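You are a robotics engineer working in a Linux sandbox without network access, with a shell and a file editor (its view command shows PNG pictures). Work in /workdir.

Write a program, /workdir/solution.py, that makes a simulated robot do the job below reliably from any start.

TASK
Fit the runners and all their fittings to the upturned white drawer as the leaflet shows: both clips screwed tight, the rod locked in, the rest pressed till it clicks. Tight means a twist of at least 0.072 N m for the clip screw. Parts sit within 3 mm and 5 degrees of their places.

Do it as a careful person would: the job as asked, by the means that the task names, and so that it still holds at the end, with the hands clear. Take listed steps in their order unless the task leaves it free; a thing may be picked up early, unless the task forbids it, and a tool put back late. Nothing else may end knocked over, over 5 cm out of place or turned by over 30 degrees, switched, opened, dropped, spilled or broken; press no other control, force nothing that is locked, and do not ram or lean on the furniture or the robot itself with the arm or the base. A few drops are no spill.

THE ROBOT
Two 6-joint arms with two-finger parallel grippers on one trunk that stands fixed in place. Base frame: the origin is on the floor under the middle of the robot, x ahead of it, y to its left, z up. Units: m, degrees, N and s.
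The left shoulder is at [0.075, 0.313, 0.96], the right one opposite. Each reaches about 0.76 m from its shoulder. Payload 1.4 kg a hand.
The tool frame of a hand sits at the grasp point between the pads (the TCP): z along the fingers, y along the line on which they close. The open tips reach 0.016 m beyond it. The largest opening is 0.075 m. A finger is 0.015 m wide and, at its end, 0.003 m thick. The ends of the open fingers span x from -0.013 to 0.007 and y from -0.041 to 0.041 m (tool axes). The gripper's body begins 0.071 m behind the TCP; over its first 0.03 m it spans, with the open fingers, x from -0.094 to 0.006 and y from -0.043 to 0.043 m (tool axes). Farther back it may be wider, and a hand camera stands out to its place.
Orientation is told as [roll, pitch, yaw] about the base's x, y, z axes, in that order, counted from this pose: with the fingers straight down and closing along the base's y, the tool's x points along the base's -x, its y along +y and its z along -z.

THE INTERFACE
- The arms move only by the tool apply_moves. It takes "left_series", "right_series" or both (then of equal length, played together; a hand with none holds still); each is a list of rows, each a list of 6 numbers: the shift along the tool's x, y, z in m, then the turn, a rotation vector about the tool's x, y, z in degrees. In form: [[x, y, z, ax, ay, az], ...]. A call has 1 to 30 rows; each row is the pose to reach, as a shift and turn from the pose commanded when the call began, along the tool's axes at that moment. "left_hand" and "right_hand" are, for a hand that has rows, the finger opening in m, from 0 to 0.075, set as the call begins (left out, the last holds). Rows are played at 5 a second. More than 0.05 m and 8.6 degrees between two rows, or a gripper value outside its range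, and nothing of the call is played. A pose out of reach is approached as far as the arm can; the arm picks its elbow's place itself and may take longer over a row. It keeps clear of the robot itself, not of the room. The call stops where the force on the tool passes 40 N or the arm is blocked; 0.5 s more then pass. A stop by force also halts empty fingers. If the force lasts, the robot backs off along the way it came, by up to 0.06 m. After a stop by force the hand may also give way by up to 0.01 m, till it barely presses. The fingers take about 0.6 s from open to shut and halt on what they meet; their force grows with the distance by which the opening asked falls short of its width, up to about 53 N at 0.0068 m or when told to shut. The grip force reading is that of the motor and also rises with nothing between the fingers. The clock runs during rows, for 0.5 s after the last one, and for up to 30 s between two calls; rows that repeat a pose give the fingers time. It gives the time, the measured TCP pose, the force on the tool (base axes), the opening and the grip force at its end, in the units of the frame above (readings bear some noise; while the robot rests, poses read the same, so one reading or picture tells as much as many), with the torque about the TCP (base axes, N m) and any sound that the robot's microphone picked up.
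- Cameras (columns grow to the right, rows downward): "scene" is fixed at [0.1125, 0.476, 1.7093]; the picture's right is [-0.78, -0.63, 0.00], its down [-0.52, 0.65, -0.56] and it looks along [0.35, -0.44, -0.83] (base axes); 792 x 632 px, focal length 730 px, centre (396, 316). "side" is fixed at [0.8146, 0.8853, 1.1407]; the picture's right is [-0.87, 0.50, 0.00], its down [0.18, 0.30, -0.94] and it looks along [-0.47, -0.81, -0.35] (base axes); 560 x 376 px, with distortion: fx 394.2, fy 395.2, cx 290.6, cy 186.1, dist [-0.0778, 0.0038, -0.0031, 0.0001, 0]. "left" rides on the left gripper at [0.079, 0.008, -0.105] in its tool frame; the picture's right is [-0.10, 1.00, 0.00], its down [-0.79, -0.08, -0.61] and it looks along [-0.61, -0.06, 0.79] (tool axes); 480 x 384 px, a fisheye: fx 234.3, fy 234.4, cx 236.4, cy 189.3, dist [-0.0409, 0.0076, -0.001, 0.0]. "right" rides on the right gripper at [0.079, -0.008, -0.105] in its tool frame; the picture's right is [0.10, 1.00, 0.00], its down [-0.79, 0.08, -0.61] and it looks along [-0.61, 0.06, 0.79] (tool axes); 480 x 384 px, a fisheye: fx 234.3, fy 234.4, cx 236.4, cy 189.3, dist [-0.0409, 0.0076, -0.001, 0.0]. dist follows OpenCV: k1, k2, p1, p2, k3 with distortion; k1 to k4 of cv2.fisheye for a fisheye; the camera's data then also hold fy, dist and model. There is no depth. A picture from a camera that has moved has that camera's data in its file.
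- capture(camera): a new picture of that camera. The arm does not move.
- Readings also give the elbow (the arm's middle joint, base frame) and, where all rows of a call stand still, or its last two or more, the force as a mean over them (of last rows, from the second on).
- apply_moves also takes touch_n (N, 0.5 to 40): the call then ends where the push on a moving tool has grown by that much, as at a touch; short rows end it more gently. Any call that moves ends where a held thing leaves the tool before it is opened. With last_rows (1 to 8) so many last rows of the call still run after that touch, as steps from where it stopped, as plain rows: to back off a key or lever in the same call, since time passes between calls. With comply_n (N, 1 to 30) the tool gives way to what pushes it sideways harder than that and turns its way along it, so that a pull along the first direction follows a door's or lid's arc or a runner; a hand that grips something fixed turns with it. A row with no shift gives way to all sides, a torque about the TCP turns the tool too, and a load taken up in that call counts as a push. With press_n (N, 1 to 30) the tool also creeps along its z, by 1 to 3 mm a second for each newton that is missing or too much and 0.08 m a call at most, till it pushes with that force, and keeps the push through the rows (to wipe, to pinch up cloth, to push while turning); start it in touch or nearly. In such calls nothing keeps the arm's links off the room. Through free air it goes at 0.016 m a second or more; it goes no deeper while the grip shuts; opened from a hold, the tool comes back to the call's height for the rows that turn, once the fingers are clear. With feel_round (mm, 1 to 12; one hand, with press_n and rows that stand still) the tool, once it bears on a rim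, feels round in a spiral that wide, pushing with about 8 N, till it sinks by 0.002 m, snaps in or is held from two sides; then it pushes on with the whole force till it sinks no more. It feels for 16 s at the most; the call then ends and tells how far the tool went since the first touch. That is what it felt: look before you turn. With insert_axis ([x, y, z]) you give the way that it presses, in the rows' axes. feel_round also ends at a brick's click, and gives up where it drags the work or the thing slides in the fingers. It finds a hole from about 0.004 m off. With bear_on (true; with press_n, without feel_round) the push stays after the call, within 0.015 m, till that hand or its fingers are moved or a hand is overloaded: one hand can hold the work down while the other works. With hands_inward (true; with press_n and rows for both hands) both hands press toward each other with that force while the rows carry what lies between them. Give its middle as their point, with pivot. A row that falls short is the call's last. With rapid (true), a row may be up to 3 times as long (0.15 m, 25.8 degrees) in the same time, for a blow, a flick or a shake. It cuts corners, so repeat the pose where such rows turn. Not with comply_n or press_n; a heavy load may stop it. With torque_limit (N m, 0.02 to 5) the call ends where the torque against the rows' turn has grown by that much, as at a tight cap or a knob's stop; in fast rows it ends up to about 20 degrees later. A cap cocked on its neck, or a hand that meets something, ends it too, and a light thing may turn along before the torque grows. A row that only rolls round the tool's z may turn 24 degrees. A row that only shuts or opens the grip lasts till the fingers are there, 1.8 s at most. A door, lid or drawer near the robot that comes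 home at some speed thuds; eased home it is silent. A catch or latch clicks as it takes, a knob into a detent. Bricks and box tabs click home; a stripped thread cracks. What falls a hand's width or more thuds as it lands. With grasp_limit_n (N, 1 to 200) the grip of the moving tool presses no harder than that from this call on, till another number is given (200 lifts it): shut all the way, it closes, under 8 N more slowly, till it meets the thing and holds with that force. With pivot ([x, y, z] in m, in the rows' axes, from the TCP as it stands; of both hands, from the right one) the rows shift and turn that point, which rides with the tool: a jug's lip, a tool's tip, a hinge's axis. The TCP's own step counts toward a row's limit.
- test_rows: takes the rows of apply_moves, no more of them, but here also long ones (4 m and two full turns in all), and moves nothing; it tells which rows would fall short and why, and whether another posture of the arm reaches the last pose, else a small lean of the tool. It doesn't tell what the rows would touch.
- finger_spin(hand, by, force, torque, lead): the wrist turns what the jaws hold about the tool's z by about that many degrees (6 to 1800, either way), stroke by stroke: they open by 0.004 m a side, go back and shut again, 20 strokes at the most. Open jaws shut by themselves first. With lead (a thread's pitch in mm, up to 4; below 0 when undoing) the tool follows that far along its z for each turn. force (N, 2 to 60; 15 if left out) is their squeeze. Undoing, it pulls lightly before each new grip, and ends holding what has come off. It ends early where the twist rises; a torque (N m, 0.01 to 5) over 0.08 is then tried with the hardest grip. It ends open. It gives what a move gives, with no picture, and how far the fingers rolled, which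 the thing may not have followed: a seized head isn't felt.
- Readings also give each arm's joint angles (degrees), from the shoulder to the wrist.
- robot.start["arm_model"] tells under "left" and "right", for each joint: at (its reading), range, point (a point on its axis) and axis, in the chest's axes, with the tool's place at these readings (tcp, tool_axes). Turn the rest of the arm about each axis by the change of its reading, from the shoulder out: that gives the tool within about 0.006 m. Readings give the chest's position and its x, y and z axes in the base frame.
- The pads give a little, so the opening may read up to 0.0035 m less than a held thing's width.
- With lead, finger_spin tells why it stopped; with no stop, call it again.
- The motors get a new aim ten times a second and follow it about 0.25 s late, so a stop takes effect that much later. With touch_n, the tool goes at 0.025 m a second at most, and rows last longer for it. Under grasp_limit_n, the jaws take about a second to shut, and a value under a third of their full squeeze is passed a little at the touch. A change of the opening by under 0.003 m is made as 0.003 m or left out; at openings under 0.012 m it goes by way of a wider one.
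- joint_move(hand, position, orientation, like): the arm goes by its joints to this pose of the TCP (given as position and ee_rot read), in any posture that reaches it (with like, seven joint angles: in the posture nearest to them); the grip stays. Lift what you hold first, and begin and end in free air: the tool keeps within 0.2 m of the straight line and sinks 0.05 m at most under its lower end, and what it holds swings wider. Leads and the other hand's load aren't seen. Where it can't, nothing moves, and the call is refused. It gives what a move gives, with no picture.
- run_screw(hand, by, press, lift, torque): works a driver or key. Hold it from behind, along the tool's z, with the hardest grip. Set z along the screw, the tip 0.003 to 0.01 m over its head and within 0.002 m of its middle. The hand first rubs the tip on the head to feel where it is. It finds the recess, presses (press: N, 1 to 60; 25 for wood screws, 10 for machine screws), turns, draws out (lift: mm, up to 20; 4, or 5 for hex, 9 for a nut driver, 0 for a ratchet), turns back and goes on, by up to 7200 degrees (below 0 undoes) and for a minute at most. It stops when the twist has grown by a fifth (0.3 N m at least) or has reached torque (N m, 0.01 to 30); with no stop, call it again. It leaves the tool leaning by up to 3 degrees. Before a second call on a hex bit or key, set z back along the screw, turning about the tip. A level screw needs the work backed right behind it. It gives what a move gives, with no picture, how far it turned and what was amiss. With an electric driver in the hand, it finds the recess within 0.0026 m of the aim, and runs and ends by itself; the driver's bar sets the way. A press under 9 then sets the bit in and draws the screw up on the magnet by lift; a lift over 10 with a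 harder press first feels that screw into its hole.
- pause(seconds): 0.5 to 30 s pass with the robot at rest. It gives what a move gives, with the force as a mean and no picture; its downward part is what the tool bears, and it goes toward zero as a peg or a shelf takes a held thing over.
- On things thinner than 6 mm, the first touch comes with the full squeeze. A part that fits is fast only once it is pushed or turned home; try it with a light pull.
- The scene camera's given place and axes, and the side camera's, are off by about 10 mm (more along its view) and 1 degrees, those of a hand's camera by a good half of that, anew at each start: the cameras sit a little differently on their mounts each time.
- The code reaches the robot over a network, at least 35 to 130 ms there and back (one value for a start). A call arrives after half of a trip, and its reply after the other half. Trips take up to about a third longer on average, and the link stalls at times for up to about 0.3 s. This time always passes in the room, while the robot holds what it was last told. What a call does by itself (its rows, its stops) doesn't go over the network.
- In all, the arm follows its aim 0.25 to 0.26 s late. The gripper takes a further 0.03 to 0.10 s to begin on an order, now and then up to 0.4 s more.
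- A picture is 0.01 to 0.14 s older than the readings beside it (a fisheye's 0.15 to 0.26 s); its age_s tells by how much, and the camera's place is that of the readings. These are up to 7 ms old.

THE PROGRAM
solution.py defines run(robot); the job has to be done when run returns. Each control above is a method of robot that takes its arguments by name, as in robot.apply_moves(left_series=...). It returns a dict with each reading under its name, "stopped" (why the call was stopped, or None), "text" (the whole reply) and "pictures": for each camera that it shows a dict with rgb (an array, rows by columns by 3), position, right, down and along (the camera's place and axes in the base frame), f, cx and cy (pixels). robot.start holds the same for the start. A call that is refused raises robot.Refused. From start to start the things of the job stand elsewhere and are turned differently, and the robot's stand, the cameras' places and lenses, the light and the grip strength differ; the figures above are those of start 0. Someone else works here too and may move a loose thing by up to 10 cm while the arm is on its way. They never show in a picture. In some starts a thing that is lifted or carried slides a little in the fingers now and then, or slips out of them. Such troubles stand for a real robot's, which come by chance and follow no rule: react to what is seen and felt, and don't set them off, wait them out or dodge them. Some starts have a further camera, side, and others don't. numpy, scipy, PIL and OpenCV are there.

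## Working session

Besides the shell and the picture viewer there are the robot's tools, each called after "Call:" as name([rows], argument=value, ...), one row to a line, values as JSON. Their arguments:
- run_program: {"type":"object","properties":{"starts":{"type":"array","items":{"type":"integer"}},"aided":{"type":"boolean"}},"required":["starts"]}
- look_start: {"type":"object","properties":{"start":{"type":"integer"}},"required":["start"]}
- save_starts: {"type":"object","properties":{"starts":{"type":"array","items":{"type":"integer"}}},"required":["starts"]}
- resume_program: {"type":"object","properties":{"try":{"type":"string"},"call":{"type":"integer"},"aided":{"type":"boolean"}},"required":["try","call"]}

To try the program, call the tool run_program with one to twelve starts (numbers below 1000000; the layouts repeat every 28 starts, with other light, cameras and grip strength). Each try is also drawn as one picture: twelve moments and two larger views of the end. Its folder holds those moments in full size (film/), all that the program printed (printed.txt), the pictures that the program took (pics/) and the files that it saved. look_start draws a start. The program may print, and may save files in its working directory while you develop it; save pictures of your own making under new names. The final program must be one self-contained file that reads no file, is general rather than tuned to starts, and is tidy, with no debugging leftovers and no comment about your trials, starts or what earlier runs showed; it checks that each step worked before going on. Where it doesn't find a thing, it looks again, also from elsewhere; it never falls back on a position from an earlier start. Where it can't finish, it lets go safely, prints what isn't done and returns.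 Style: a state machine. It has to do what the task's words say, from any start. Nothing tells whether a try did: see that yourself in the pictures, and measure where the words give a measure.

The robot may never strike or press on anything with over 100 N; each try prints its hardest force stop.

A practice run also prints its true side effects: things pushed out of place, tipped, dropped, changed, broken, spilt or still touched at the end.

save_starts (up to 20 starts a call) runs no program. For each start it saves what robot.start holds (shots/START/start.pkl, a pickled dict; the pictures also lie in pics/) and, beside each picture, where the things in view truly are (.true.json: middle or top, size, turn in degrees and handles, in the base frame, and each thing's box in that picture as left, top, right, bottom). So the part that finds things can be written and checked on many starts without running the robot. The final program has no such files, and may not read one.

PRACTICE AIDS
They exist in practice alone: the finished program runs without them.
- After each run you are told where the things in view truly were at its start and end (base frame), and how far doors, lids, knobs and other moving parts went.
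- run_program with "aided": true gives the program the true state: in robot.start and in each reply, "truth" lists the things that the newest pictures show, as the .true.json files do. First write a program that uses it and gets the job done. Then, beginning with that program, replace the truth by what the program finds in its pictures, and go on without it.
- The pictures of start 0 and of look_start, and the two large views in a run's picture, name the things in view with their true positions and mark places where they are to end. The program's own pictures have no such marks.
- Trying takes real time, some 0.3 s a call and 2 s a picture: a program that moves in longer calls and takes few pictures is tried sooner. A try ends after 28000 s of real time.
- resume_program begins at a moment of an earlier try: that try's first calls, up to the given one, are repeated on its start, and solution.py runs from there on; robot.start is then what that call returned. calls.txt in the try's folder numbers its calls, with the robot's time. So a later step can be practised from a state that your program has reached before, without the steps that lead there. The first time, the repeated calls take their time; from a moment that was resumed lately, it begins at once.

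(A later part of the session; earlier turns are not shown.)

Call:
run_program(starts=[1,4,30,33], aided=true)

```text
start 1: the program ran to its end; ended at 851 s after 399 calls; force stops 1, the hardest at 40 N; side effects: none; picture: runs/024_start1/film.png
truly, at the start (base frame, m): left locking clip middle [0.388, 0.22, 0.741], turned -90.0 degrees; right locking clip middle [0.388, -0.35, 0.741], turned -90.0 degrees; pinion rod middle [0.503, 0.33, 0.756], turned 0.0 degrees; clip screw middle [0.368, 0.28, 0.739], turned -90.0 degrees; release lever middle [0.692, 0.131, 0.727], turned -10.0 degrees; height wheel middle [0.553, 0.381, 0.731], turned 175.0 degrees; left runner middle [0.503, 0.147, 0.754], turned -90.0 degrees; end buffer middle [0.316, 0.209, 0.728], turned -178.0 degrees; soft close damper middle [0.569, 0.21, 0.743], turned -90.0 degrees; white rod bearing middle [0.543, 0.265, 0.746], turned -90.0 degrees; rod lock middle [0.608, 0.265, 0.74], turned -90.0 degrees; release lever middle [0.687, -0.373, 0.727], turned -20.0 degrees; height wheel middle [0.423, -0.41, 0.739], turned -90.0 degrees; right runner middle [0.503, -0.277, 0.754], turned -90.0 degrees; end buffer middle [0.69, -0.217, 0.728], turned -108.0 degrees; soft close damper middle [0.568, -0.34, 0.743], turned -90.0 degrees
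truly, at the end (base frame, m): left locking clip middle [0.415, 0.007, 0.808], turned -89.0 degrees; right locking clip middle [0.388, -0.35, 0.741], turned -90.0 degrees; pinion rod middle [0.503, 0.33, 0.756], turned 0.0 degrees; clip screw middle [0.404, 0.007, 0.81], turned -44.0 degrees; release lever middle [0.692, 0.131, 0.727], turned -10.0 degrees; height wheel middle [0.408, 0.229, 0.746], turned -167.0 degrees; left runner middle [0.504, 0.146, 0.754], turned -90.0 degrees; end buffer middle [0.316, 0.209, 0.728], turned -178.0 degrees; soft close damper middle [0.569, 0.21, 0.743], turned -90.0 degrees; white rod bearing middle [0.544, 0.264, 0.746], turned -90.0 degrees; rod lock middle [0.609, 0.264, 0.74], turned -90.0 degrees; release lever middle [0.687, -0.373, 0.727], turned -20.0 degrees; height wheel middle [0.423, -0.41, 0.739], turned -90.0 degrees; right runner middle [0.503, -0.277, 0.754], turned -90.0 degrees; end buffer middle [0.69, -0.217, 0.728], turned -108.0 degrees; soft close damper middle [0.568, -0.34, 0.743], turned -90.0 degrees
left: ['left lever', 'left wheel', 'left runner', 'left damper', 'left buffer', 'left bearing', 'left lock'] troubles 1 sim 851 calls 399 real 1323 cpu 35 apply

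start 4: the program ran to its end; ended at 836 s after 490 calls; force stops 0; side effects: none; picture: runs/024_start4/film.png
truly, at the start (base frame, m): left locking clip middle [0.238, 0.17, 0.741], turned -90.0 degrees; right locking clip middle [0.238, -0.4, 0.741], turned -90.0 degrees; pinion rod middle [0.353, 0.28, 0.756], turned 0.0 degrees; clip screw middle [0.218, 0.23, 0.739], turned -90.0 degrees; release lever middle [0.322, 0.17, 0.743], turned -90.0 degrees; height wheel middle [0.273, 0.23, 0.739], turned -90.0 degrees; left runner middle [0.353, 0.097, 0.754], turned -90.0 degrees; end buffer middle [0.418, 0.329, 0.728], turned 139.0 degrees; soft close damper middle [0.419, 0.16, 0.743], turned -90.0 degrees; white rod bearing middle [0.544, 0.117, 0.731], turned -5.0 degrees; rod lock middle [0.458, 0.215, 0.74], turned -90.0 degrees; clip screw middle [0.218, -0.46, 0.739], turned -90.0 degrees; release lever middle [0.322, -0.4, 0.743], turned -90.0 degrees; height wheel middle [0.273, -0.46, 0.739], turned -90.0 degrees; right runner middle [0.353, -0.327, 0.754], turned -90.0 degrees; end buffer middle [0.207, -0.56, 0.731], turned -96.0 degrees
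truly, at the end (base frame, m): left locking clip middle [0.238, 0.17, 0.741], turned -90.0 degrees; right locking clip middle [0.238, -0.4, 0.741], turned -90.0 degrees; pinion rod middle [0.353, 0.28, 0.756], turned 0.0 degrees; clip screw middle [0.218, 0.23, 0.739], turned -90.0 degrees; release lever middle [0.322, 0.17, 0.743], turned -90.0 degrees; height wheel middle [0.273, 0.23, 0.739], turned -90.0 degrees; left runner middle [0.353, 0.097, 0.754], turned -90.0 degrees; end buffer middle [0.418, 0.329, 0.728], turned 139.0 degrees; soft close damper middle [0.419, 0.16, 0.743], turned -90.0 degrees; white rod bearing middle [0.544, 0.117, 0.731], turned -5.0 degrees; rod lock middle [0.458, 0.215, 0.74], turned -90.0 degrees; clip screw middle [0.218, -0.46, 0.739], turned -90.0 degrees; release lever middle [0.322, -0.4, 0.743], turned -90.0 degrees; height wheel middle [0.273, -0.46, 0.739], turned -90.0 degrees; right runner middle [0.353, -0.327, 0.754], turned -90.0 degrees; end buffer middle [0.207, -0.56, 0.731], turned -96.0 degrees
left: ['left clip', 'left screw', 'left lever', 'left wheel', 'left runner', 'left damper', 'left buffer', 'left bearing', 'left lock'] troubles 22 sim 836 calls 490 real 660 cpu 59 apply_

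start 30: the program ran to its end; ended at 822 s after 361 calls; force stops 0; side effects: none; picture: runs/024_start30/film.png
truly, at the start (base frame, m): left locking clip middle [0.338, 0.27, 0.741], turned -90.0 degrees; right locking clip middle [0.338, -0.3, 0.741], turned -90.0 degrees; pinion rod middle [0.453, 0.38, 0.756], turned 0.0 degrees; clip screw middle [0.318, 0.33, 0.739], turned -90.0 degrees; release lever middle [0.43, 0.437, 0.727], turned -88.0 degrees; height wheel middle [0.373, 0.33, 0.739], turned -90.0 degrees; left runner middle [0.453, 0.197, 0.754], turned -90.0 degrees; end buffer middle [0.346, 0.432, 0.728], turned -115.0 degrees; soft close damper middle [0.519, 0.26, 0.743], turned -90.0 degrees; white rod bearing middle [0.529, 0.436, 0.731], turned -140.0 degrees; rod lock middle [0.651, 0.329, 0.727], turned -61.0 degrees; release lever middle [0.422, -0.3, 0.743], turned -90.0 degrees; height wheel middle [0.461, -0.468, 0.731], turned 2.0 degrees; right runner middle [0.453, -0.227, 0.754], turned -90.0 degrees; end buffer middle [0.639, -0.11, 0.728], turned -7.0 degrees; soft close damper middle [0.518, -0.29, 0.743], turned -90.0 degrees
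truly, at the end (base frame, m): left locking clip middle [0.338, 0.27, 0.741], turned -90.0 degrees; right locking clip middle [0.364, -0.088, 0.808], turned -90.0 degrees; pinion rod middle [0.453, 0.38, 0.756], turned 0.0 degrees; clip screw middle [0.318, 0.33, 0.739], turned -90.0 degrees; release lever middle [0.43, 0.437, 0.727], turned -88.0 degrees; height wheel middle [0.373, 0.33, 0.739], turned -90.0 degrees; left runner middle [0.453, 0.197, 0.754], turned -90.0 degrees; end buffer middle [0.346, 0.432, 0.728], turned -115.0 degrees; soft close damper middle [0.519, 0.26, 0.743], turned -90.0 degrees; white rod bearing middle [0.529, 0.436, 0.731], turned -140.0 degrees; rod lock middle [0.651, 0.329, 0.727], turned -61.0 degrees; release lever middle [0.377, -0.074, 0.823], turned -90.0 degrees; height wheel middle [0.376, -0.1, 0.819], turned 173.0 degrees; right runner middle [0.457, -0.13, 0.821], turned -90.0 degrees; end buffer middle [0.639, -0.11, 0.728], turned -7.0 degrees; soft close damper middle [0.453, -0.13, 0.832], turned -90.0 degrees
left: ['right buffer', 'right bearing', 'right lock'] troubles 0 sim 822 calls 361 real 1106 cpu 36 apply

start 33: the program ran to its end; ended at 830 s after 436 calls; force stops 0; side effects: none; picture: runs/024_start33/film.png
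truly, at the start (base frame, m): left locking clip middle [0.338, 0.32, 0.741], turned -90.0 degrees; right locking clip middle [0.338, -0.25, 0.741], turned -90.0 degrees; pinion rod middle [0.453, 0.43, 0.756], turned 0.0 degrees; clip screw middle [0.318, 0.38, 0.739], turned -90.0 degrees; release lever middle [0.422, 0.32, 0.743], turned -90.0 degrees; height wheel middle [0.669, 0.409, 0.728], turned 94.0 degrees; left runner middle [0.453, 0.247, 0.754], turned -90.0 degrees; end buffer middle [0.375, 0.479, 0.728], turned 130.0 degrees; soft close damper middle [0.646, 0.333, 0.728], turned 178.0 degrees; white rod bearing middle [0.493, 0.365, 0.746], turned -90.0 degrees; rod lock middle [0.558, 0.365, 0.74], turned -90.0 degrees; release lever middle [0.422, -0.25, 0.743], turned -90.0 degrees; height wheel middle [0.269, -0.332, 0.728], turned -14.0 degrees; right runner middle [0.453, -0.177, 0.754], turned -90.0 degrees; end buffer middle [0.64, -0.349, 0.728], turned 113.0 degrees; soft close damper middle [0.518, -0.24, 0.743], turned -90.0 degrees
truly, at the end (base frame, m): left locking clip middle [0.338, 0.32, 0.741], turned -90.0 degrees; right locking clip middle [0.365, -0.038, 0.808], turned -90.0 degrees; pinion rod middle [0.453, 0.43, 0.756], turned 0.0 degrees; clip screw middle [0.318, 0.38, 0.739], turned -90.0 degrees; release lever middle [0.422, 0.32, 0.743], turned -90.0 degrees; height wheel middle [0.669, 0.409, 0.728], turned 94.0 degrees; left runner middle [0.453, 0.247, 0.754], turned -90.0 degrees; end buffer middle [0.375, 0.479, 0.728], turned 130.0 degrees; soft close damper middle [0.646, 0.333, 0.728], turned 178.0 degrees; white rod bearing middle [0.493, 0.365, 0.746], turned -90.0 degrees; rod lock middle [0.558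, 0.365, 0.74], turned -90.0 degrees; release lever middle [0.378, -0.024, 0.823], turned -90.0 degrees; height wheel middle [0.369, -0.264, 0.746], turned -43.0 degrees; right runner middle [0.453, -0.177, 0.754], turned -90.0 degrees; end buffer middle [0.64, -0.349, 0.728], turned 113.0 degrees; soft close damper middle [0.518, -0.24, 0.743], turned -90.0 degrees
left: ['right screw', 'right wheel', 'right runner', 'right damper', 'right buffer', 'right bearing', 'right lock'] troubles 2 sim 830 calls 436 real 792 cpu 84 apply_
```

```bash
cd /workdir; grep -v " go \|view \|reach" runs/024_start30/log.txt | cut -c1-170 | head -120
```

```text
    0 board [443.3 -6.4 720.0]
   21 missing (right wheel right buffer right bearing)
   34 sighting ((right wheel 0) (right buffer 0) (right bearing 0)) 0 False
   34 spot [7.3 -454.9 7.0] -4.9 None
   42 sighting ((right bearing 0.71) (right wheel 0.54) (right buffer 0.51)) 0.12 tilt 92
   42 spot [223.2 -389.4 7.0] -2.5 right bearing
   53 sighting ((right buffer 0.73) (right wheel 0.5)) 0.06 tilt 40/91 ERR[2.4 -0.1 0.2]
   53 spot [187.1 -94.5 7.0] -0.8 right buffer
   75 missing (right wheel left lever left buffer left bearing left lock)
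   83 sighting ((left buffer 0.81) (left bearing 0.24)) 0.11 tilt 91/91 ERR[0.0 0.2 -0.5]
   83 spot [-107.7 445.6 7.0] -4.9 left buffer
   90 sighting ((left lock 0.8)) 0.16 tilt 1/0 ERR[0.1 0.1 -0.3]
   90 spot [199.0 343.8 7.0] -4.6 left lock
  100 sighting ((left lever 0.78)) 0.19 tilt 92/90 ERR[0.1 0.3 -0.2]
  100 spot [-17.4 454.5 7.0] -3 left lever
  107 sighting ((left bearing 0.9)) 0.15 tilt 90/90 ERR[-0.2 0.0 0.2]
  107 spot [78.6 453.1 7.0] -2.9 left bearing
  107 == right clip slot 0 #54 [-115.0 -285.0 21.0] tilt 0
  111 take 0.2 w52 o66 lean0f cz0.0 tip [-3.2 0.0 2.1] c [0.0 1.0 0.0] 
  114 cover 4971 4651
  114 hover 0.85 True [0.2 -0.0 -0.1 0.0 0.6 0.1] tilt 1/0 ERR[0.2 -0.0 -0.1]
  121 shut 0.051 0.052 58.3
  121 held 0.71 0.71 172 [-0.0 0.0 0.2 -0.1 0.6 -0.1] tilt 1/0 ERR[0.3 0.6 -0.3]
  124 leave (True lean1f cz-0.0 [-88.0 -72.0 85.0] tilt 0)
  127 held 0.77 0.77 170 [-0.0 0.1 0.0 0.1 0.3 0.1] tilt 1/1 ERR[1.3 0.4 0.3]
  130 held 0.77 0.77 170 [0.0 0.1 0.0 -0.0 -0.2 -0.1] tilt 0/2 ERR[0.4 0.1 -0.0]
  136 dab [0.0 0.0 0.0] [-0.1 0.2 0.3 0.1 0.2 -0.1] TRUE([-88.0 -73.0 88.0] -90 1)
  139 push 10 [0.0 0.9 0.0 0.0 -0.0 -0.1] [0.9 0.5 8.9] () TRUE([-88.0 -73.0 88.0] -90 1)
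  146 check 0.88 [0.2 -0.4 -0.6 0.2 0.6 -0.7] () TRUE([-88.0 -73.0 88.0] -91 0)
  146 == right screw slot 0 #73 [-135.0 -345.0 19.0] tilt 0
  146 take 1.8 w9 o23 lean10c cz0.0 tip [1.7 0.0 -0.7] c [0.0 1.0 0.0] 
  149 cover 176 143
  149 hover 0.15 True [0.1 0.2 -0.1 -0.1 0.0 0.0] tilt 0/0 ERR[0.0 0.1 -0.1]
  149 == right screw lost 1 #75 [-135.0 -345.0 19.0] tilt 0
  157 sighting ((right screw 0.34)) 0 tilt 0/0 ERR[-0.9 0.5 8.2]
  161 sighting ((right screw 0.31)) 0.02 tilt 180/0 ERR[-0.1 -0.1 8.0]
  161 spot [-134.9 -345.1 25.0] -0.6 None
  170 sighting ((right screw 0.34)) 0 tilt 180/0 ERR[0.6 -0.0 10.2]
  174 sighting ((right screw 0.34)) 0.07 tilt 179/0 ERR[1.0 0.4 9.8]
  174 spot [-134.9 -345.1 25.0] -2.6 None
  181 sighting ((right screw 0.33)) 0.02 tilt 180/0 ERR[0.6 0.8 8.6]
  186 sighting ((right screw 0.3)) 0 tilt 180/0 ERR[-1.3 -0.1 8.4]
  208 sighting ((right wheel 0.66)) 0.08 tilt 90/90 ERR[0.2 -0.3 0.4]
  208 spot [-32.5 -528.4 7.0] -1.9 right wheel
  208 == right screw slot 2 #111 [-135.0 -345.0 19.0] tilt 0
  208 take 1.8 w9 o23 lean10c cz0.0 tip [1.7 0.0 -0.7] c [0.0 1.0 0.0] 
  214 cover 173 130
  214 hover 0.3 True [-0.0 -0.1 -0.0 0.1 -0.0 -0.0] tilt 0/0 ERR[-0.0 -0.1 -0.0]
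  221 shut 0.0078 0.008844 57.7
  221 held 0.35 0.35 29 [0.4 0.0 0.0 -0.0 -0.0 0.0] tilt 0/2 ERR[-0.2 0.1 -0.1]
  224 leave (True lean10c cz-0.0 [-100.0 -72.0 97.0] tilt 0)
  227 held 0.58 0.58 38 [-0.4 0.0 -0.3 -0.1 -0.0 0.0] tilt 0/2 ERR[0.4 1.2 0.4]
  233 dab [0.0 0.0 0.0] [-0.7 -1.2 8.1 0.1 -0.0 -0.3] TRUE([-101.0 -73.0 98.0] -136 2)
  241 check 0.6 [0.2 0.2 0.4 -0.2 0.0 0.0] () TRUE([-101.0 -73.0 95.0] -135 0)
  241 == right screw set 3 #126 [-100.0 -72.0 95.0] tilt 0
  241 strokes 18 0
  256 stroke 165 True 0.0078 40.1 [-0.1 0.2 0.1] TRUE([-101.0 -73.0 94.0] 57 0)
  269 stroke 330 True 0.0078 41.6 [-0.4 0.2 -1.0] TRUE([-101.0 -73.0 94.0] -110 0)
  281 stroke 495 True 0.0078 42.6 [-0.5 -0.1 -0.9] TRUE([-101.0 -73.0 94.0] 84 0)
  292 stroke 660 True 0.0078 41.5 [-0.4 -1.2 0.7] TRUE([-101.0 -73.0 93.0] -89 0)
  304 stroke 825 True 0.0078 43.4 [-0.4 0.8 -1.0] TRUE([-101.0 -73.0 93.0] 105 0)
  315 stroke 990 True 0.0078 42.5 [-0.0 -1.0 -1.0] TRUE([-101.0 -73.0 93.0] -62 0)
  326 stroke 1155 True 0.0078 42.6 [-0.9 2.3 -0.7] TRUE([-101.0 -73.0 92.0] 128 0)
  336 stroke 1320 True 0.0078 41.7 [-0.4 -0.5 -1.1] TRUE([-101.0 -73.0 92.0] -42 0)
  348 stroke 1485 True 0.0078 42.5 [-0.9 1.1 -0.9] TRUE([-101.0 -73.0 91.0] 148 0)
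  359 stroke 1650 True 0.0078 41.9 [-0.3 -0.8 -1.2] TRUE([-101.0 -73.0 91.0] -19 0)
  369 stroke 1815 True 0.0078 43 [-0.3 -0.0 -0.9] TRUE([-101.0 -73.0 91.0] 172 0)
  382 stroke 1980 True 0.0075 48 [-0.5 0.2 0.5] TRUE([-101.0 -73.0 90.0] 2 0)
  393 stroke 2145 True 0.0078 42.3 [-0.3 -0.3 -0.9] TRUE([-101.0 -73.0 90.0] -166 0)
   #173 t=401 apply_moves {'stopped': 'stopped in row 3 (right hand): the torque grew by the amount asked; the commanded pose is now the measured one', 'stopped in row 3 
  401 stroke 2310 False 0.0075 40.5 [-0.4 3.6 0.5] TRUE([-101.0 -73.0 90.0] -163 0)
  423 twist [8.0 7.0] [17.2 19.4 20.5] 0.24 TRUE([-101.0 -73.0 90.0] -164 0)
  427 == right lever slot 0 #186 [-31.0 -285.0 23.3] tilt 0
  427 take 0.1 w14 o28 lean10c cz0.0 tip [8.3 0.0 3.1] c [0.0 1.0 0.0] 
  430 cover 1366 1259
  430 hover 0.83 True [-0.0 -0.1 -0.2 -0.1 0.1 -0.1] tilt 0/0 ERR[-0.0 -0.1 0.1]
  440 shut 0.0129 0.014 57.8
  440 held 0.74 0.74 80 [-0.3 -0.2 0.1 -0.0 0.7 -0.2] tilt 1/0 ERR[0.4 0.0 -0.9]
  443 leave (True lean11c cz-0.0 [-75.0 -58.0 97.0] tilt 0)
  446 held 0.76 0.76 80 [0.1 -0.0 0.1 -0.0 -0.3 -0.1] tilt 1/1 ERR[1.5 0.8 0.2]
  450 dab [0.0 0.0 0.0] [-1.8 -1.4 6.7 -0.1 0.2 0.1] TRUE([-77.0 -60.0 110.0] -90 1)
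  453 dab [0.0 0.0 0.0] [1.5 1.3 6.8 -0.0 -0.2 -0.1] TRUE([-74.0 -58.0 109.0] -90 1)
  453 held 0.75 0.75 80 [-0.0 0.0 0.0 -0.0 -0.2 0.1] tilt 0/1 ERR[0.9 0.9 0.3]
  458 dab [0.0 0.0 0.0] [-0.3 -0.1 1.5 0.0 -0.1 0.0] TRUE([-77.0 -59.0 104.0] -90 1)
   #202 t=461 apply_moves {'heard': 'snap'}
  461 push 17 [-0.0 -0.7 -0.8 0.1 -0.2 0.1] [-2.1 -2.1 14.5] (snap) TRUE([-76.0 -59.0 103.0] -90 1)
  468 check 0.81 [0.1 0.0 -0.3 0.1 0.4 -0.7] (snap) TRUE([-76.0 -59.0 103.0] -90 0)
  468 == right wheel loose 0 #206 [-27.8 -525.3 11.4] tilt 90
  468 take 2.6 w22 o36 lean50c cz0.0 tip [-1.7 0.0 5.2] c [0.0 1.0 0.0] 
  473 cover 958 950
  473 hover 0.58 True [0.1 0.0 -1.0 0.0 -0.1 -0.3] tilt 90/90 ERR[0.4 -0.2 -0.6]
  484 shut 0.0204 0.02172 57.8
  484 held 0.52 0.52 28 [-0.3 0.0 -0.1 0.0 0.1 0.0] tilt 90/90 ERR[-0.2 -0.8 -1.3]
  487 leave (True lean40f cz0.0 [-76.0 -84.0 97.0] tilt 0)
  492 held 0.88 0.88 32 [-0.2 0.0 -0.1 -0.0 0.1 0.0] tilt 1/1 ERR[0.3 0.7 -1.2]
  499 dab [0.0 0.0 0.0] [4.4 -1.5 5.5 -0.6 -0.5 -0.2] TRUE([-72.0 -86.0 105.0] 173 1)
  504 dab [0.0 0.0 0.0] [-0.7 -1.2 -0.0 -0.5 -0.7 -0.0] TRUE([-77.0 -85.0 100.0] 173 1)
  507 push 17 [-0.0 -2.4 -2.9 -1.0 -0.1 0.1] [-2.4 0.7 14.9] () TRUE([-77.0 -85.0 99.0] 173 0)
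   #223 t=510 apply_moves {'heard': 'snap'}
  510 push 22 [-0.1 -2.3 -4.6 -1.3 -0.2 -0.3] [-3.4 1.8 18.7] (snap) TRUE([-77.0 -85.0 99.0] 172 1)
  517 check 0.94 [-0.1 0.1 -1.2 -0.2 -0.1 0.0] (snap) TRUE([-77.0 -85.0 99.0] 173 0)
  517 == right runner slot 0 #227 [0.0 -212.0 33.8] tilt 0
  517 take 0.5 w26 o40 lean20c cz0.0 tip [2.3 0.0 17.5] c [0.0 1.0 0.0] 
  522 cover 9597 9585
  522 hover 0.59 True [0.1 0.0 0.1 -0.2 0.2 -0.3] tilt 0/0 ERR[0.2 0.1 -0.2]
  530 shut 0.0252 0.026 57.8
  530 held 0.66 0.66 210 [-0.2 -0.1 0.2 0.2 -0.2 -0.1] tilt 0/0 ERR[0.3 0.2 -0.2]
  532 leave (True lean20c cz0.0 [5.0 -114.0 85.0] tilt 0)
  534 held 0.58 0.58 205 [0.0 -0.0 0.0 0.0 -0.0 -0.1] tilt 0/1 ERR[0.7 1.5 -0.5]
  538 held 0.67 0.67 208 [0.0 0.1 0.0 -0.2 0.1 0.0] tilt 1/1 ERR[1.5 0.8 -0.2]
  542 dab [0.0 0.0 0.0] [-1.7 -0.8 5.4 -0.2 0.3 0.0] TRUE([2.0 -116.0 107.0] -90 0)
  547 dab [0.0 0.0 0.0] [0.2 0.0 0.9 0.2 -0.2 -0.4] TRUE([4.0 -115.0 102.0] -90 1)
  550 push 16 [-0.0 -0.9 -0.7 0.2 -0.3 -0.3] [-2.4 -1.1 12.1] () TRUE([4.0 -115.0 102.0] -90 1)
   #243 t=553 apply_moves {'heard': 'snap'}
  553 push 22 [-0.5 -1.6 -2.8 -0.6 -0.4 0.0] [-4.4 0.7 17.5] (snap) TRUE([4.0 -115.0 101.0] -90 0)
  560 check 0.61 [-0.1 -0.2 0.0 0.0 0.4 -0.1] (snap) TRUE([4.0 -115.0 101.0] -90 0)
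  560 == right damper slot 0 #247 [65.5 -275.0 22.9] tilt 0
  560 take 0.1 w16 o30 lean10c cz0.0 tip [-6.7 0.0 4.2] c [0.0 1.0 0.0] 
  562 cover 1942 1725
  562 hover 0.65 True [-0.1 -0.2 -0.3 -0.0 0.4 -0.5] tilt 0/0 ERR[0.5 -0.1 -0.4]
```

```bash
cd /workdir; grep -v " go \|view \|reach" runs/024_start4/log.txt | cut -c1-200 | head -40
```

```text
    0 board [323.7 -84.4 720.0]
   24 missing (right buffer right lock)
   34 sighting ((right buffer 0.73)) 0.09 tilt 147/145 ERR[0.6 -0.5 -1.5]
   34 spot [-144.8 -444.1 7.0] -4.5 right buffer
   42 sighting ((right lock 0.73)) 0.15 tilt 90
   42 spot [200.5 -207.3 7.0] -3.1 right lock
   64 TROUBLE survey Trouble() (survey tour look_at go)
   90 missing ()
  110 TROUBLE survey Trouble() (survey tour look_at go)
  136 missing ()
  155 TROUBLE survey Trouble() (survey tour look_at go)
  181 missing ()
  201 TROUBLE survey Trouble() (survey tour look_at go)
  227 missing ()
  247 TROUBLE survey Trouble() (survey tour look_at go)
  272 missing ()
  295 TROUBLE survey Trouble() (survey tour look_at go)
  321 missing ()
  341 TROUBLE survey Trouble() (survey tour look_at go)
  368 missing ()
  387 TROUBLE survey Trouble() (survey tour look_at go)
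  414 missing ()
  437 TROUBLE survey Trouble() (survey tour look_at go)
  463 missing ()
  482 TROUBLE survey Trouble() (survey tour look_at go)
  484 TROUBLE recover Trouble() (recover rise)
  486 TROUBLE recover Trouble() (recover rise)
  488 TROUBLE recover Trouble() (recover rise)
  490 TROUBLE recover Trouble() (recover rise)
  492 TROUBLE recover Trouble() (recover rise)
  518 missing ()
  538 TROUBLE survey Trouble() (survey tour look_at go)
  563 missing ()
  586 TROUBLE survey Trouble() (survey tour look_at go)
  612 missing ()
  631 TROUBLE survey Trouble() (survey tour look_at go)
  658 missing ()
  681 TROUBLE survey Trouble() (survey tour look_at go)
  711 missing ()
  731 TROUBLE survey Trouble() (survey tour look_at go)
```

```bash
cd /workdir; grep -v " go \|view \|reach" runs/024_start30/log.txt | cut -c1-170 | tail -n +121 | head -70; echo; sed -n '/^   42 spot/,/^   64 TROUBLE/p' runs/024_start4/log.txt | cut -c1-400
```

```text
  575 == right damper slot 1 #254 [65.5 -275.1 22.6] tilt 0
  575 take 0.9 w52 o66 lean10c cz0.0 tip [0.0 -3.0 11.0] c [-1.0 -0.0 -0.0] 
  580 cover 2503 2091
  580 hover 0.39 True [-0.2 -0.0 -0.2 -0.0 -0.2 0.2] tilt 0/0 ERR[0.2 -0.2 -0.6]
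  591 shut 0.0507 0.052 58
  591 held 0.37 0.5 183 [2.1 0.1 -1.4 -0.2 20.2 0.0] tilt 20/0 ERR[0.8 -0.8 0.2]
  594 leave (True lean30c cz-0.0 [11.0 -114.0 107.0] tilt 0)
  597 held 0.48 0.48 177 [0.1 0.1 -0.0 -0.0 0.4 -0.2] tilt 1
  601 dab [0.0 0.0 0.0] [1.2 -4.1 5.5 -0.4 -0.1 -0.4] 
  604 dab [0.0 0.0 0.0] [-0.8 0.1 5.2 0.2 0.3 -0.3] 
  604 held 0.55 0.55 160 [0.0 0.1 -0.0 -0.0 0.2 -0.3] tilt 0
  608 dab [0.2 0.0 0.0] [2.1 -0.5 6.1 0.1 -0.3 -0.1] 
  611 dab [0.2 0.0 0.0] [1.8 0.3 6.2 0.2 -0.1 0.0] 
  614 dab [0.2 -0.2 0.0] [-1.4 -0.7 5.9 0.2 0.3 0.0] 
  617 dab [0.2 0.0 0.0] [2.2 0.8 6.2 0.2 0.0 -0.4] 
  617 held 0.55 0.55 176 [0.1 -0.1 0.0 0.1 0.2 -0.0] tilt 0
  620 dab [0.2 0.0 0.0] [0.4 -2.8 5.2 -0.0 -0.1 -0.2] 
  624 dab [0.2 0.0 0.0] [0.2 0.0 6.0 0.1 0.0 -1.3] 
  627 dab [0.2 -0.8 0.0] [1.2 -0.8 6.2 0.2 -0.1 -0.1] 
  630 dab [0.0 1.0 0.0] [1.3 0.8 5.9 0.3 -0.1 0.7] 
  630 held 0.55 0.55 176 [0.0 0.0 -0.0 -0.0 0.2 0.0] tilt 0/21 ERR[0.9 -0.6 -0.2]
  633 dab [-0.2 1.2 0.0] [0.5 0.8 6.1 0.2 -0.1 0.1] TRUE([1.0 -112.0 118.0] -90 21)
  636 dab [0.0 -1.0 0.0] [-0.2 -2.3 5.3 0.0 0.3 -1.0] TRUE([0.0 -116.0 117.0] -92 21)
  640 dab [0.0 -0.8 0.0] [0.5 -0.9 6.1 0.1 0.1 -0.2] TRUE([1.0 -114.0 118.0] -91 21)
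  643 dab [-0.5 1.2 0.0] [1.3 0.1 6.3 0.1 -0.1 0.7] TRUE([1.0 -112.0 118.0] -90 21)
  643 held 0.54 0.54 176 [-0.0 -0.1 -0.0 0.0 0.0 0.1] tilt 0/21 ERR[0.5 -0.7 -0.1]
  646 leave (True lean31c cz0.0 [11.0 -114.0 107.0] tilt 0)
  647 held 0.48 0.48 176 [0.0 0.0 -0.0 -0.0 0.1 -0.0] tilt 1
  652 dab [0.0 0.0 0.0] [1.3 -1.9 5.7 -0.0 0.1 -0.3] 
  655 dab [0.0 0.0 0.0] [-0.2 -0.1 5.4 -0.1 0.1 -0.2] 
  655 held 0.59 0.59 175 [-0.1 -0.0 -0.0 0.0 -0.2 -0.1] tilt 0/21 ERR[0.9 0.0 -0.3]
  658 dab [0.0 1.0 0.0] [-0.3 -0.7 5.6 0.0 0.1 0.1] TRUE([0.0 -115.0 118.0] -91 21)
  661 dab [0.0 1.2 0.0] [1.8 1.4 5.9 0.1 -0.1 -0.3] TRUE([2.0 -113.0 118.0] -91 21)
  664 dab [-0.2 1.2 0.0] [0.9 2.2 5.9 0.4 -0.1 -0.2] TRUE([1.0 -111.0 118.0] -91 21)
  667 dab [-0.2 1.0 0.0] [0.5 -0.4 5.8 0.2 0.1 -0.3] TRUE([0.0 -114.0 118.0] -91 21)
  667 held 0.6 0.6 175 [0.1 -0.0 0.0 0.0 0.3 0.0] tilt 0/21 ERR[1.0 -0.4 -0.1]
  671 dab [-0.5 1.2 0.0] [0.9 0.5 6.1 0.1 -0.2 -0.0] TRUE([1.0 -113.0 118.0] -91 21)
  674 dab [-0.8 1.2 0.0] [-1.4 -0.7 6.1 0.2 -0.1 -1.1] TRUE([-1.0 -114.0 118.0] -92 22)
  677 dab [-0.5 1.2 0.0] [0.7 1.2 6.3 0.1 0.2 -0.1] TRUE([1.0 -112.0 118.0] -91 21)
  680 dab [-0.8 1.2 0.0] [-0.9 0.8 6.0 0.0 -0.0 0.7] TRUE([-1.0 -113.0 118.0] -90 21)
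  680 held 0.58 0.58 174 [0.0 -0.0 -0.0 0.0 0.1 0.0] tilt 0/21 ERR[1.0 -0.8 -0.2]
  683 dab [-0.2 -2.0 0.0] [2.1 -2.3 5.9 0.1 -0.4 0.1] TRUE([1.0 -115.0 118.0] -90 22)
  687 dab [-0.2 -2.0 0.0] [-1.0 -2.8 5.5 0.2 0.1 -1.1] TRUE([-1.0 -115.0 118.0] -92 22)
  690 dab [-0.8 2.0 0.0] [-0.1 1.6 5.8 0.0 -0.1 -0.3] TRUE([-1.0 -111.0 118.0] -91 22)
  695 dab [0.0 -1.8 0.0] [0.2 -5.4 2.9 0.1 -0.2 0.2] TRUE([-1.0 -118.0 115.0] -90 22)
  698 push 17 [-0.2 -5.8 0.9 -0.8 -0.2 -0.1] [-2.6 -0.8 16.6] () TRUE([-1.0 -118.0 115.0] -91 21)
  701 push 22 [-0.6 -5.9 -0.1 -0.9 -0.1 -0.3] [-2.3 -1.3 21.4] () TRUE([-1.0 -118.0 115.0] -91 21)
  704 push 27 [-2.5 -6.8 -2.4 -1.3 0.6 -0.2] [-3.8 -1.3 24.8] () TRUE([-1.0 -118.0 115.0] -91 21)
  707 push 31 [-4.3 -7.8 -6.5 -1.4 0.8 -0.2] [-2.3 -0.4 28.3] () TRUE([-1.0 -118.0 115.0] -91 21)
  714 check 0.52 [-0.3 0.5 0.6 -2.2 0.4 0.3] () 
  714 == right damper set 2 #312 [0.5 -114.0 112.8] tilt 0
  714 take 1.3 w52 o61 lean10c cz0.0 tip [0.0 -3.0 11.0] c [-1.0 -0.0 -0.0] 
  715 cover 510 418
  715 hover 0.44 True [-0.1 -0.2 -0.3 0.0 0.5 -0.4] tilt 1
  725 shut 0.0507 0.052 58.3
  725 held 0.42 0.42 161 [0.1 0.0 0.0 -0.0 0.1 0.1] tilt 1
   #320 t=728 apply_moves {'heard': 'snap'}
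  728 push 17 [-1.1 0.6 -1.9 0.0 0.2 -0.2] [-0.1 -0.3 14.9] (snap) 
  734 check 0.58 [-0.2 0.4 -1.2 -0.1 0.3 -0.6] (snap) 
  734 == right buffer loose 0 #324 [188.4 -95.1 8.2] tilt 40
  734 take 4.2 w15 o29 lean40c cz0.3 tip [5.6 0.0 7.1] c [0.0 1.0 0.0] 
  739 cover 99 66
  739 hover 0 True [-0.6 -1.0 -1.0 0.2 -0.1 0.5] tilt 40/91 ERR[1.8 -1.1 -0.8]
  739 == right buffer lost 1 #326 [188.4 -95.1 8.2] tilt 40
  750 sighting ((right buffer 0.71)) 0.06 tilt 40/91 ERR[2.3 -0.1 0.3]
  750 spot [191.0 -94.5 7.0] -0.6 right buffer
  750 == right buffer loose 2 #332 [188.3 -95.1 8.3] tilt 40
  750 take 6.0 w15 o26 lean44c cz0.5 tip [5.6 0.0 5.1] c [0.0 1.0 0.0] SKEW
  758 cover 26 8
  758 hover 0 None [-0.8 -0.9 -1.6 0.2 -0.2 0.1] tilt 40/91 ERR[1.5 -1.0 -1.3]

   42 spot [200.5 -207.3 7.0] -3.1 right lock
   42 go 1 0
   48   view 11 #24 0.66 [-21.5 30.6 0.7 -0.4 -0.0 -2.3]
   48 go 1 0
   51   view 12 #26 0.69 [1.7 0.5 -0.4 0.2 -0.1 -0.2]
   51 go 1 0
   54   view 13 #28 0.64 [0.8 2.1 0.0 0.0 -0.1 0.2]
   54 go 1 0
   57   view 14 #30 0.67 [-1.9 1.5 0.5 0.0 0.2 0.1]
   57 go 1 0
   60   view 15 #32 0.64 [-0.6 -0.7 -1.1 -0.3 -0.2 -0.3]
   60 go 5 0
   #33 t=64 apply_moves {'left hand out of reach, approached as far as the arm can': "row 15 (row 15: the arm would meet the robot's body; short by 0.021 m and 4.0 degrees)"}
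   64 TROUBLE survey Trouble() (survey tour look_at go)
```

```bash
cd /workdir; grep -v " go \|view \| reach \| stroke " runs/024_start1/log.txt | cut -c1-170 | sed -n '/== left clip/,$p' | head -120
```

```text
   99 == left clip slot 0 #50 [-115.0 285.0 21.0] tilt 0
   99 take 0.2 w52 o66 lean0f cz0.0 tip [-3.2 0.0 2.1] c [0.0 1.0 0.0] 
  103 cover 5100 4934
  103 hover 0.87 True [0.1 -0.0 -0.1 -0.0 0.1 -0.0] tilt 0/0 ERR[0.1 -0.0 -0.0]
  113 shut 0.0509 0.052 53.3
  113 held 0.85 0.85 174 [-0.2 0.0 0.0 -0.1 -0.0 0.1] tilt 0/0 ERR[0.2 0.5 -0.1]
  116 leave (True lean0f cz-0.0 [-88.0 72.0 85.0] tilt 0)
  119 held 0.86 0.86 174 [0.0 0.0 0.0 -0.1 0.4 -0.0] tilt 0/0 ERR[0.2 0.5 -0.3]
  122 held 0.82 0.82 176 [-0.0 -0.0 0.0 -0.0 -0.1 0.0] tilt 0/1 ERR[0.2 0.1 0.1]
  126 dab [0.0 0.0 0.0] [0.9 0.7 5.3 0.1 -0.2 0.0] TRUE([-86.0 73.0 94.0] -90 1)
  132 dab [-0.2 0.0 0.0] [-1.0 -0.5 -0.5 0.0 0.2 0.0] TRUE([-88.0 72.0 88.0] -90 0)
  135 push 10 [-0.7 0.3 -1.2 -0.1 -0.3 0.1] [-2.9 2.6 7.3] () TRUE([-88.0 72.0 88.0] -90 1)
  142 check 0.87 [0.2 -0.4 -0.2 -0.0 0.4 -1.1] () TRUE([-88.0 71.0 88.0] -91 0)
  142 == left screw slot 0 #70 [-135.0 345.0 19.0] tilt 0
  142 take 1.8 w9 o23 lean10c cz0.0 tip [1.7 0.0 -0.7] c [0.0 1.0 0.0] 
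  145 cover 175 143
  145 hover 0.12 True [0.0 0.0 0.0 -0.0 0.0 -0.0] tilt 0/0 ERR[0.0 0.0 0.0]
  145 == left screw lost 1 #72 [-135.0 345.0 19.0] tilt 0
  153 sighting ((left screw 0.33)) 0 tilt 180/0 ERR[-0.7 -1.3 9.3]
  157 sighting ((left screw 0.3)) 0.04 tilt 180/0 ERR[0.3 0.1 8.2]
  157 spot [-134.8 345.0 25.0] -0 None
  169 sighting ((left screw 0.39)) 0.04 tilt 180/0 ERR[-0.8 -1.0 9.3]
  174 sighting ((left screw 0.35)) 0.03 tilt 180/0 ERR[-0.5 -0.9 9.0]
  174 spot [-136.4 345.3 25.0] -2.6 None
  181 sighting ((left screw 0.35)) 0 tilt 157/0 ERR[-0.5 0.3 10.6]
  186 sighting ((left screw 0.33)) 0 tilt 180/0 ERR[-0.2 0.3 9.1]
  199 == left screw slot 2 #104 [-135.0 345.0 19.0] tilt 0
  199 take 1.8 w9 o23 lean10c cz0.0 tip [1.7 0.0 -0.7] c [0.0 1.0 0.0] 
  205 cover 185 153
  205 hover 0.21 True [-0.2 -0.0 0.0 0.0 -0.1 -0.0] tilt 0/0 ERR[-0.2 -0.0 0.0]
  215 shut 0.0077 0.008844 54.2
  215 held 0.2 0.2 27 [0.2 0.0 0.0 0.0 0.2 -0.0] tilt 0/3 ERR[0.2 0.3 -0.0]
  218 leave (True lean10c cz-0.0 [-100.0 72.0 97.0] tilt 0)
  222 held 0.52 0.52 33 [-0.0 -0.2 -0.0 0.3 0.0 -0.0] tilt 1/3 ERR[0.4 0.1 0.4]
  226 dab [0.0 0.0 0.0] [-2.3 1.0 17.6 0.1 0.1 -0.1] TRUE([-103.0 72.0 108.0] 0 3)
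  230 dab [0.0 0.0 0.0] [1.8 2.8 17.7 0.3 0.3 0.2] TRUE([-98.0 74.0 108.0] 0 2)
  230 held 0.66 0.66 38 [-0.2 -0.4 -0.2 0.5 -0.5 -0.1] tilt 0/2 ERR[0.2 0.2 0.3]
  233 dab [0.0 0.0 0.0] [-0.0 -2.2 18.0 -0.2 -0.2 0.0] TRUE([-101.0 69.0 108.0] 0 2)
  236 dab [0.0 0.0 0.0] [-1.4 -1.5 17.6 -0.0 -0.1 -0.1] TRUE([-102.0 70.0 108.0] 0 2)
  242 dab [0.0 0.0 0.0] [-0.4 1.1 8.5 0.4 0.0 -0.0] TRUE([-101.0 73.0 98.0] 0 2)
  250 check 0.61 [-0.0 -0.1 0.1 0.1 0.0 -0.0] () TRUE([-100.0 73.0 95.0] -1 0)
  250 == left screw set 3 #125 [-100.0 72.0 95.0] tilt 0
  250 strokes 17 0
   #142 t=284 apply_moves {'stopped': 'stopped in row 4 (left hand): the torque grew by the amount asked; the commanded pose is now the measured one', 'stopped in row 4 (
  306 twist [6.3 5.7] [6.8 8.7 6.8] 0.04 TRUE([-100.0 72.0 95.0] -43 0)
   #196 t=403 apply_moves {'stopped': 'stopped in row 7 (left hand): the torque grew by the amount asked; the commanded pose is now the measured one', 'stopped in row 7 (
  431 twist [3.8 2.4] [4.6 4.9 5.5] 0.06 TRUE([-100.0 72.0 93.0] 115 0)
   #244 t=509 apply_moves {'stopped': 'stopped in row 9 (left hand): the torque grew by the amount asked; the commanded pose is now the measured one', 'stopped in row 9 (
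  533 twist [9.0 10.2] [9.5 8.7 9.6] 0.04 TRUE([-99.0 71.0 92.0] -100 0)
   #267 t=556 apply_moves {'stopped': 'stopped in row 9 (left hand): the torque grew by the amount asked; the commanded pose is now the measured one', 'stopped in row 9 (
  579 twist [10.1 7.1] [12.4 10.3 10.8] 0.05 TRUE([-99.0 72.0 92.0] 119 0)
  722 twist [9.3 8.1] [26.2 25.8 26.7] 0.31 TRUE([-99.0 72.0 90.0] -43 0)
  726 == left lever loose 0 #339 [188.7 197.2 6.9] tilt 90
  726 take NONE
  726 == left lever lost 1 #339 [188.7 197.2 6.9] tilt 90
  742 sighting ((left lever 0.75)) 0.2 tilt 90/90 ERR[-0.9 1.1 -0.4]
  742 spot [189.6 197.7 7.0] -1.2 left lever
  742 == left lever loose 2 #347 [188.1 197.1 6.6] tilt 90
  742 take NONE
  742 == left lever lost 3 #347 [188.1 197.1 6.6] tilt 90
   #350 t=749 apply_moves {'stopped': 'stopped in row 6 (left hand): the force on the tool passed its limit at 40 N (the readings are from after the stop); the commanded 
  749 TROUBLE find Trouble() (find identify inspect look_at go)
  754 == left lever lost 5 #352 [188.1 197.1 6.6] tilt 90
  762 sighting ((left lever 0.72)) 0.17 tilt 89/90 ERR[-1.2 1.3 -0.2]
  762 spot [189.5 198.7 7.0] -1.2 left lever
  762 == left lever loose 6 #358 [187.8 197.3 6.8] tilt 89
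  762 take NONE
  762 == left lever lost 7 #358 [187.8 197.3 6.8] tilt 89
  774 sighting ((left lever 0.74)) 0.25 tilt 90/90 ERR[-0.9 1.2 -0.4]
  774 spot [190.0 198.2 7.0] -1.2 left lever
  774 == left lever loose 8 #364 [188.1 197.2 6.6] tilt 90
  774 take NONE
  774 == left lever lost 9 #364 [188.1 197.2 6.6] tilt 90
  786 sighting ((left lever 0.73)) 0.23 tilt 90/90 ERR[-0.9 1.2 -0.3]
  786 spot [189.8 198.4 7.0] -1.2 left lever
  786 == left lever loose 10 #370 [188.1 197.2 6.7] tilt 90
  786 take NONE
  786 == left lever lost 11 #370 [188.1 197.2 6.7] tilt 90
  797 sighting ((left lever 0.73)) 0.2 tilt 91/90 ERR[-0.8 1.1 -0.4]
  797 spot [189.9 198.0 7.0] -1.2 left lever
  797 == left lever loose 12 #376 [188.2 197.1 6.6] tilt 91
  797 take NONE
  797 == left lever lost 13 #376 [188.2 197.1 6.6] tilt 91
  797 GIVE UP left lever
  797 == left wheel loose 0 #376 [49.7 446.0 10.4] tilt 90
  797 take 5.6 w22 o36 lean25f cz-0.3 tip [0.7 0.0 8.4] c [0.0 1.0 0.0] 
  803 cover 683 515
  803 hover 0.27 True [-1.3 0.6 -0.2 -0.0 -0.0 0.7] tilt 90/90 ERR[-5.6 0.7 -0.8]
  814 shut 0.0205 0.02164 54.2
  814 held 0.17 0.17 72 [0.3 -0.0 0.0 0.0 0.5 -0.0] tilt 91/98 ERR[-0.8 0.4 -2.1]
  817 leave (False lean37c cz-0.3 [-90.0 297.0 25.1] tilt 41)
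  825 held 0.42 0.65 72 [0.2 -0.1 -1.0 0.1 8.1 -0.4] tilt 48/48 ERR[-0.4 1.5 -1.1]
  834 laid [-93.7 299.4 26.0] TRUE([-95.0 294.0 26.0] -167 38)
  842 sighting ((left wheel 0.75)) 0.04 tilt 40/38 ERR[-0.9 0.8 -0.1]
  847 sighting ((left wheel 0.74)) 0.14 tilt 39/38 ERR[-0.8 0.8 -0.3]
  847 TIME
  851 END sim 851 calls 399 real 1323 cpu 35 apply_moves 1206 capture 82
```

```bash
cd /workdir; cat src/x_e1.py; sed -n '/^  562 hover/,/^  575 ==/p' runs/024_start30/log.txt | cut -c1-300; grep " reach" runs/024_start30/log.txt | head -30 | cut -c1-100; sed -n 1,110p src/a_base.py | grep -n "def \|^[A-Z]" 
```

```text
def fmt(a):
    if isinstance(a,np.ndarray): return '['+' '.join(f'{x:.2f}' for x in a.ravel())+']'
    return str(a)
def note(*a): pass
def note_view(*a): pass
import sys;sys.path.insert(0,'/workdir/tools')
from dev import arm_of,logged,scene_of
def run(robot):
    robot=Spy(robot);F='/workdir/runs/018_start53';L=logged(F);scene=scene_of(Scene(),L[35]);job=Job(robot,scene,np.eye(4))
    job.arm=arm=job.arms['right']=arm_of(F,36,L);arm.robot=robot;arm.take(robot.start);arm.command=arm.read;arm.adrift=True
    job.part=part=scene.part('screw','right');head=part.seat[:3,3]+vec(-0.5,-0.3,0)*MM
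    arm.hold(3,0.018);T=arm.pose();arm.settle(raised(T,0.015),[raised(T,0.006)]);arm.settle(raised(T,0.015));arm.settle(raised(T,0.015));job.look()
    poses=job.strokes(job.space(part));P=shifted(poses[len(poses)//2],vec(-0.5,-0.3,0)*MM);arm.glide([arm.joints_for(raised(P,0.012))]);job.look()
    def yaw(): return [t['yaw'] for t in robot.truth if 'screw' in t['name'] and t['centre'][2]>0.79]
    def at(a): return nudge(np.r_[0,0,0,0,0,-math.radians(a)],head)@P
    def start(grip):
        arm.settle(raised(P,0.006),opening=0.018);arm.settle(P);arm.settle(P)
        if grip: arm.hold(5,0.0,grasp_limit_n=grip)
    for grip in (0,10,20,30,40,200,200):
        start(grip);out=[];log('grip',grip,arm.squeeze,arm.width,yaw())
        for k in range(6):
            ok=arm.play([arm.pushing(at(6*k+a),-1.0*EZ,head) for a in (2,4,6,6)])
            lag=np.degrees(arm.q-solve('right',arm.command));out.append((lag[5],arm.reply['right_moment'][2],norm(arm.miss(at(6*k+6))[:2])*1e3,(yaw() or [0])[0]))
            if not ok: break
        out=np.array(out);log('  lag',fmt(out[:,0]),'Mz',fmt(out[:,1]),'walk',out[:,2].round(1),'yaw',out[:,3],arm.squeeze)
        arm.hold(3,0.018)
    for grip,limit in ((0,0.03),(0,0.05),(200,0.05),(200,0.08),(200,0.11),(200,0.15)):
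        start(grip);ok=arm.play([arm.pushing(at(a),-1.0*EZ,head) for a in range(2,37,2)],torque_limit=limit)
        log('limit',grip,limit,ok,arm.reply['right_moment'][2],angle(arm.pose()[:3,:3].T@P[:3,:3]),yaw());arm.hold(3,0.018)
    log(stamp(robot))
  562 hover 0.65 True [-0.1 -0.2 -0.3 -0.0 0.4 -0.5] tilt 0/0 ERR[0.5 -0.1 -0.4]
  573 reach [2.1 -0.5 2.3] [-1.6 -0.0 2.0 -0.6 2.0 1.8]
  575 == right damper slot 1 #254 [65.5 -275.1 22.6] tilt 0
  120 reach [-0.1 0.4 0.2] [-0.5 3.0 -0.4 2.6 -0.1 -0.6]
  219 reach [1.1 0.7 0.2] [0.6 2.2 -2.9 3.6 0.3 0.3]
  250 reach [1.2 -1.1 1.0] [-0.0 1.7 -3.2 3.8 1.0 -0.1]
  262 reach [0.2 -0.6 -0.5] [-0.9 2.8 -3.1 3.0 1.8 0.4]
  276 reach [0.6 -0.3 -0.6] [-1.6 3.3 -2.1 2.2 1.6 0.1]
  286 reach [0.7 0.7 1.8] [-1.1 1.6 -1.9 1.7 1.5 -0.7]
  297 reach [1.5 -1.4 -0.6] [-2.0 2.5 -2.5 1.6 1.5 -0.4]
  309 reach [0.9 0.9 -0.3] [-1.4 3.8 -4.0 1.6 1.9 0.4]
  320 reach [-0.2 -1.8 0.2] [-1.3 1.5 -0.9 -0.5 2.9 0.3]
  331 reach [-0.7 0.0 -0.4] [-0.8 0.9 0.5 -1.4 2.6 0.5]
  341 reach [0.1 -1.6 -0.2] [-1.4 1.6 -0.4 0.3 2.0 0.0]
  353 reach [0.7 0.2 -0.5] [-1.2 2.6 -1.4 0.5 2.1 -0.0]
  364 reach [-0.4 0.2 -0.2] [-0.8 3.0 -1.7 1.0 1.8 0.1]
  376 reach [-1.0 0.4 1.1] [-1.1 1.0 0.8 -1.2 1.8 -0.4]
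  387 reach [0.4 -0.4 -0.7] [-1.1 1.5 0.6 -1.5 1.8 0.8]
  398 reach [-0.3 -1.6 -0.0] [-1.4 2.1 -0.0 0.2 1.9 1.7]
  418 reach [1.3 0.3 0.9] [-1.6 2.3 -0.1 -0.4 2.3 1.5]
  439 reach [-0.5 -0.6 -0.5] [-3.1 3.2 3.4 -1.1 0.8 1.9]
  483 reach [-0.6 -1.0 1.4] [-3.3 3.6 4.9 -3.1 1.2 1.3]
  528 reach [-0.9 -0.8 -0.6] [-3.2 3.9 2.3 -0.4 0.4 0.8]
  573 reach [2.1 -0.5 2.3] [-1.6 -0.0 2.0 -0.6 2.0 1.8]
  590 reach [-0.0 -1.2 0.3] [-2.0 -0.2 3.7 -1.4 1.8 1.0]
  723 reach [0.6 0.0 0.6] [-2.3 0.5 4.1 -2.2 1.7 0.4]
9:MM = 1e-3
10:EX, EY, EZ = np.eye(3)
11:DOWN = np.diag([-1.0, 1.0, -1.0])
16:def vec(*values):
20:def unit(v):
24:def norm(v):
28:def exp3(w):
32:def log3(R):
36:def turn(axis, degrees):
40:def angle(R):
44:def between(a, b):
48:def pose(R=None, p=(0, 0, 0)):
56:def inv(T):
60:def apply(T, points):
64:def shifted(T, d):
68:def blend(A, B, s):
73:def gap(A, B):
77:def from_rpy(rpy):
83:UPPER, FORE, LINK, FORE_BEND = 0.264, 0.25226, 0.074, math.radians(13.76)
84:WRIST = vec(-0.044, 0, -0.1663)
85:LOW = np.radians([-140, -88, 2, -88, -88, -118])
86:HIGH = np.radians([140, 118, 175, 88, 88, 118])
87:LEAST_BEND = 13
88:SIGN = {'left': 1, 'right': -1}
91:def rot_x(a):
96:def rot_y(a):
101:def rot_z(a):
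106:def shoulder(hand):
110:def chain(hand, q):
```

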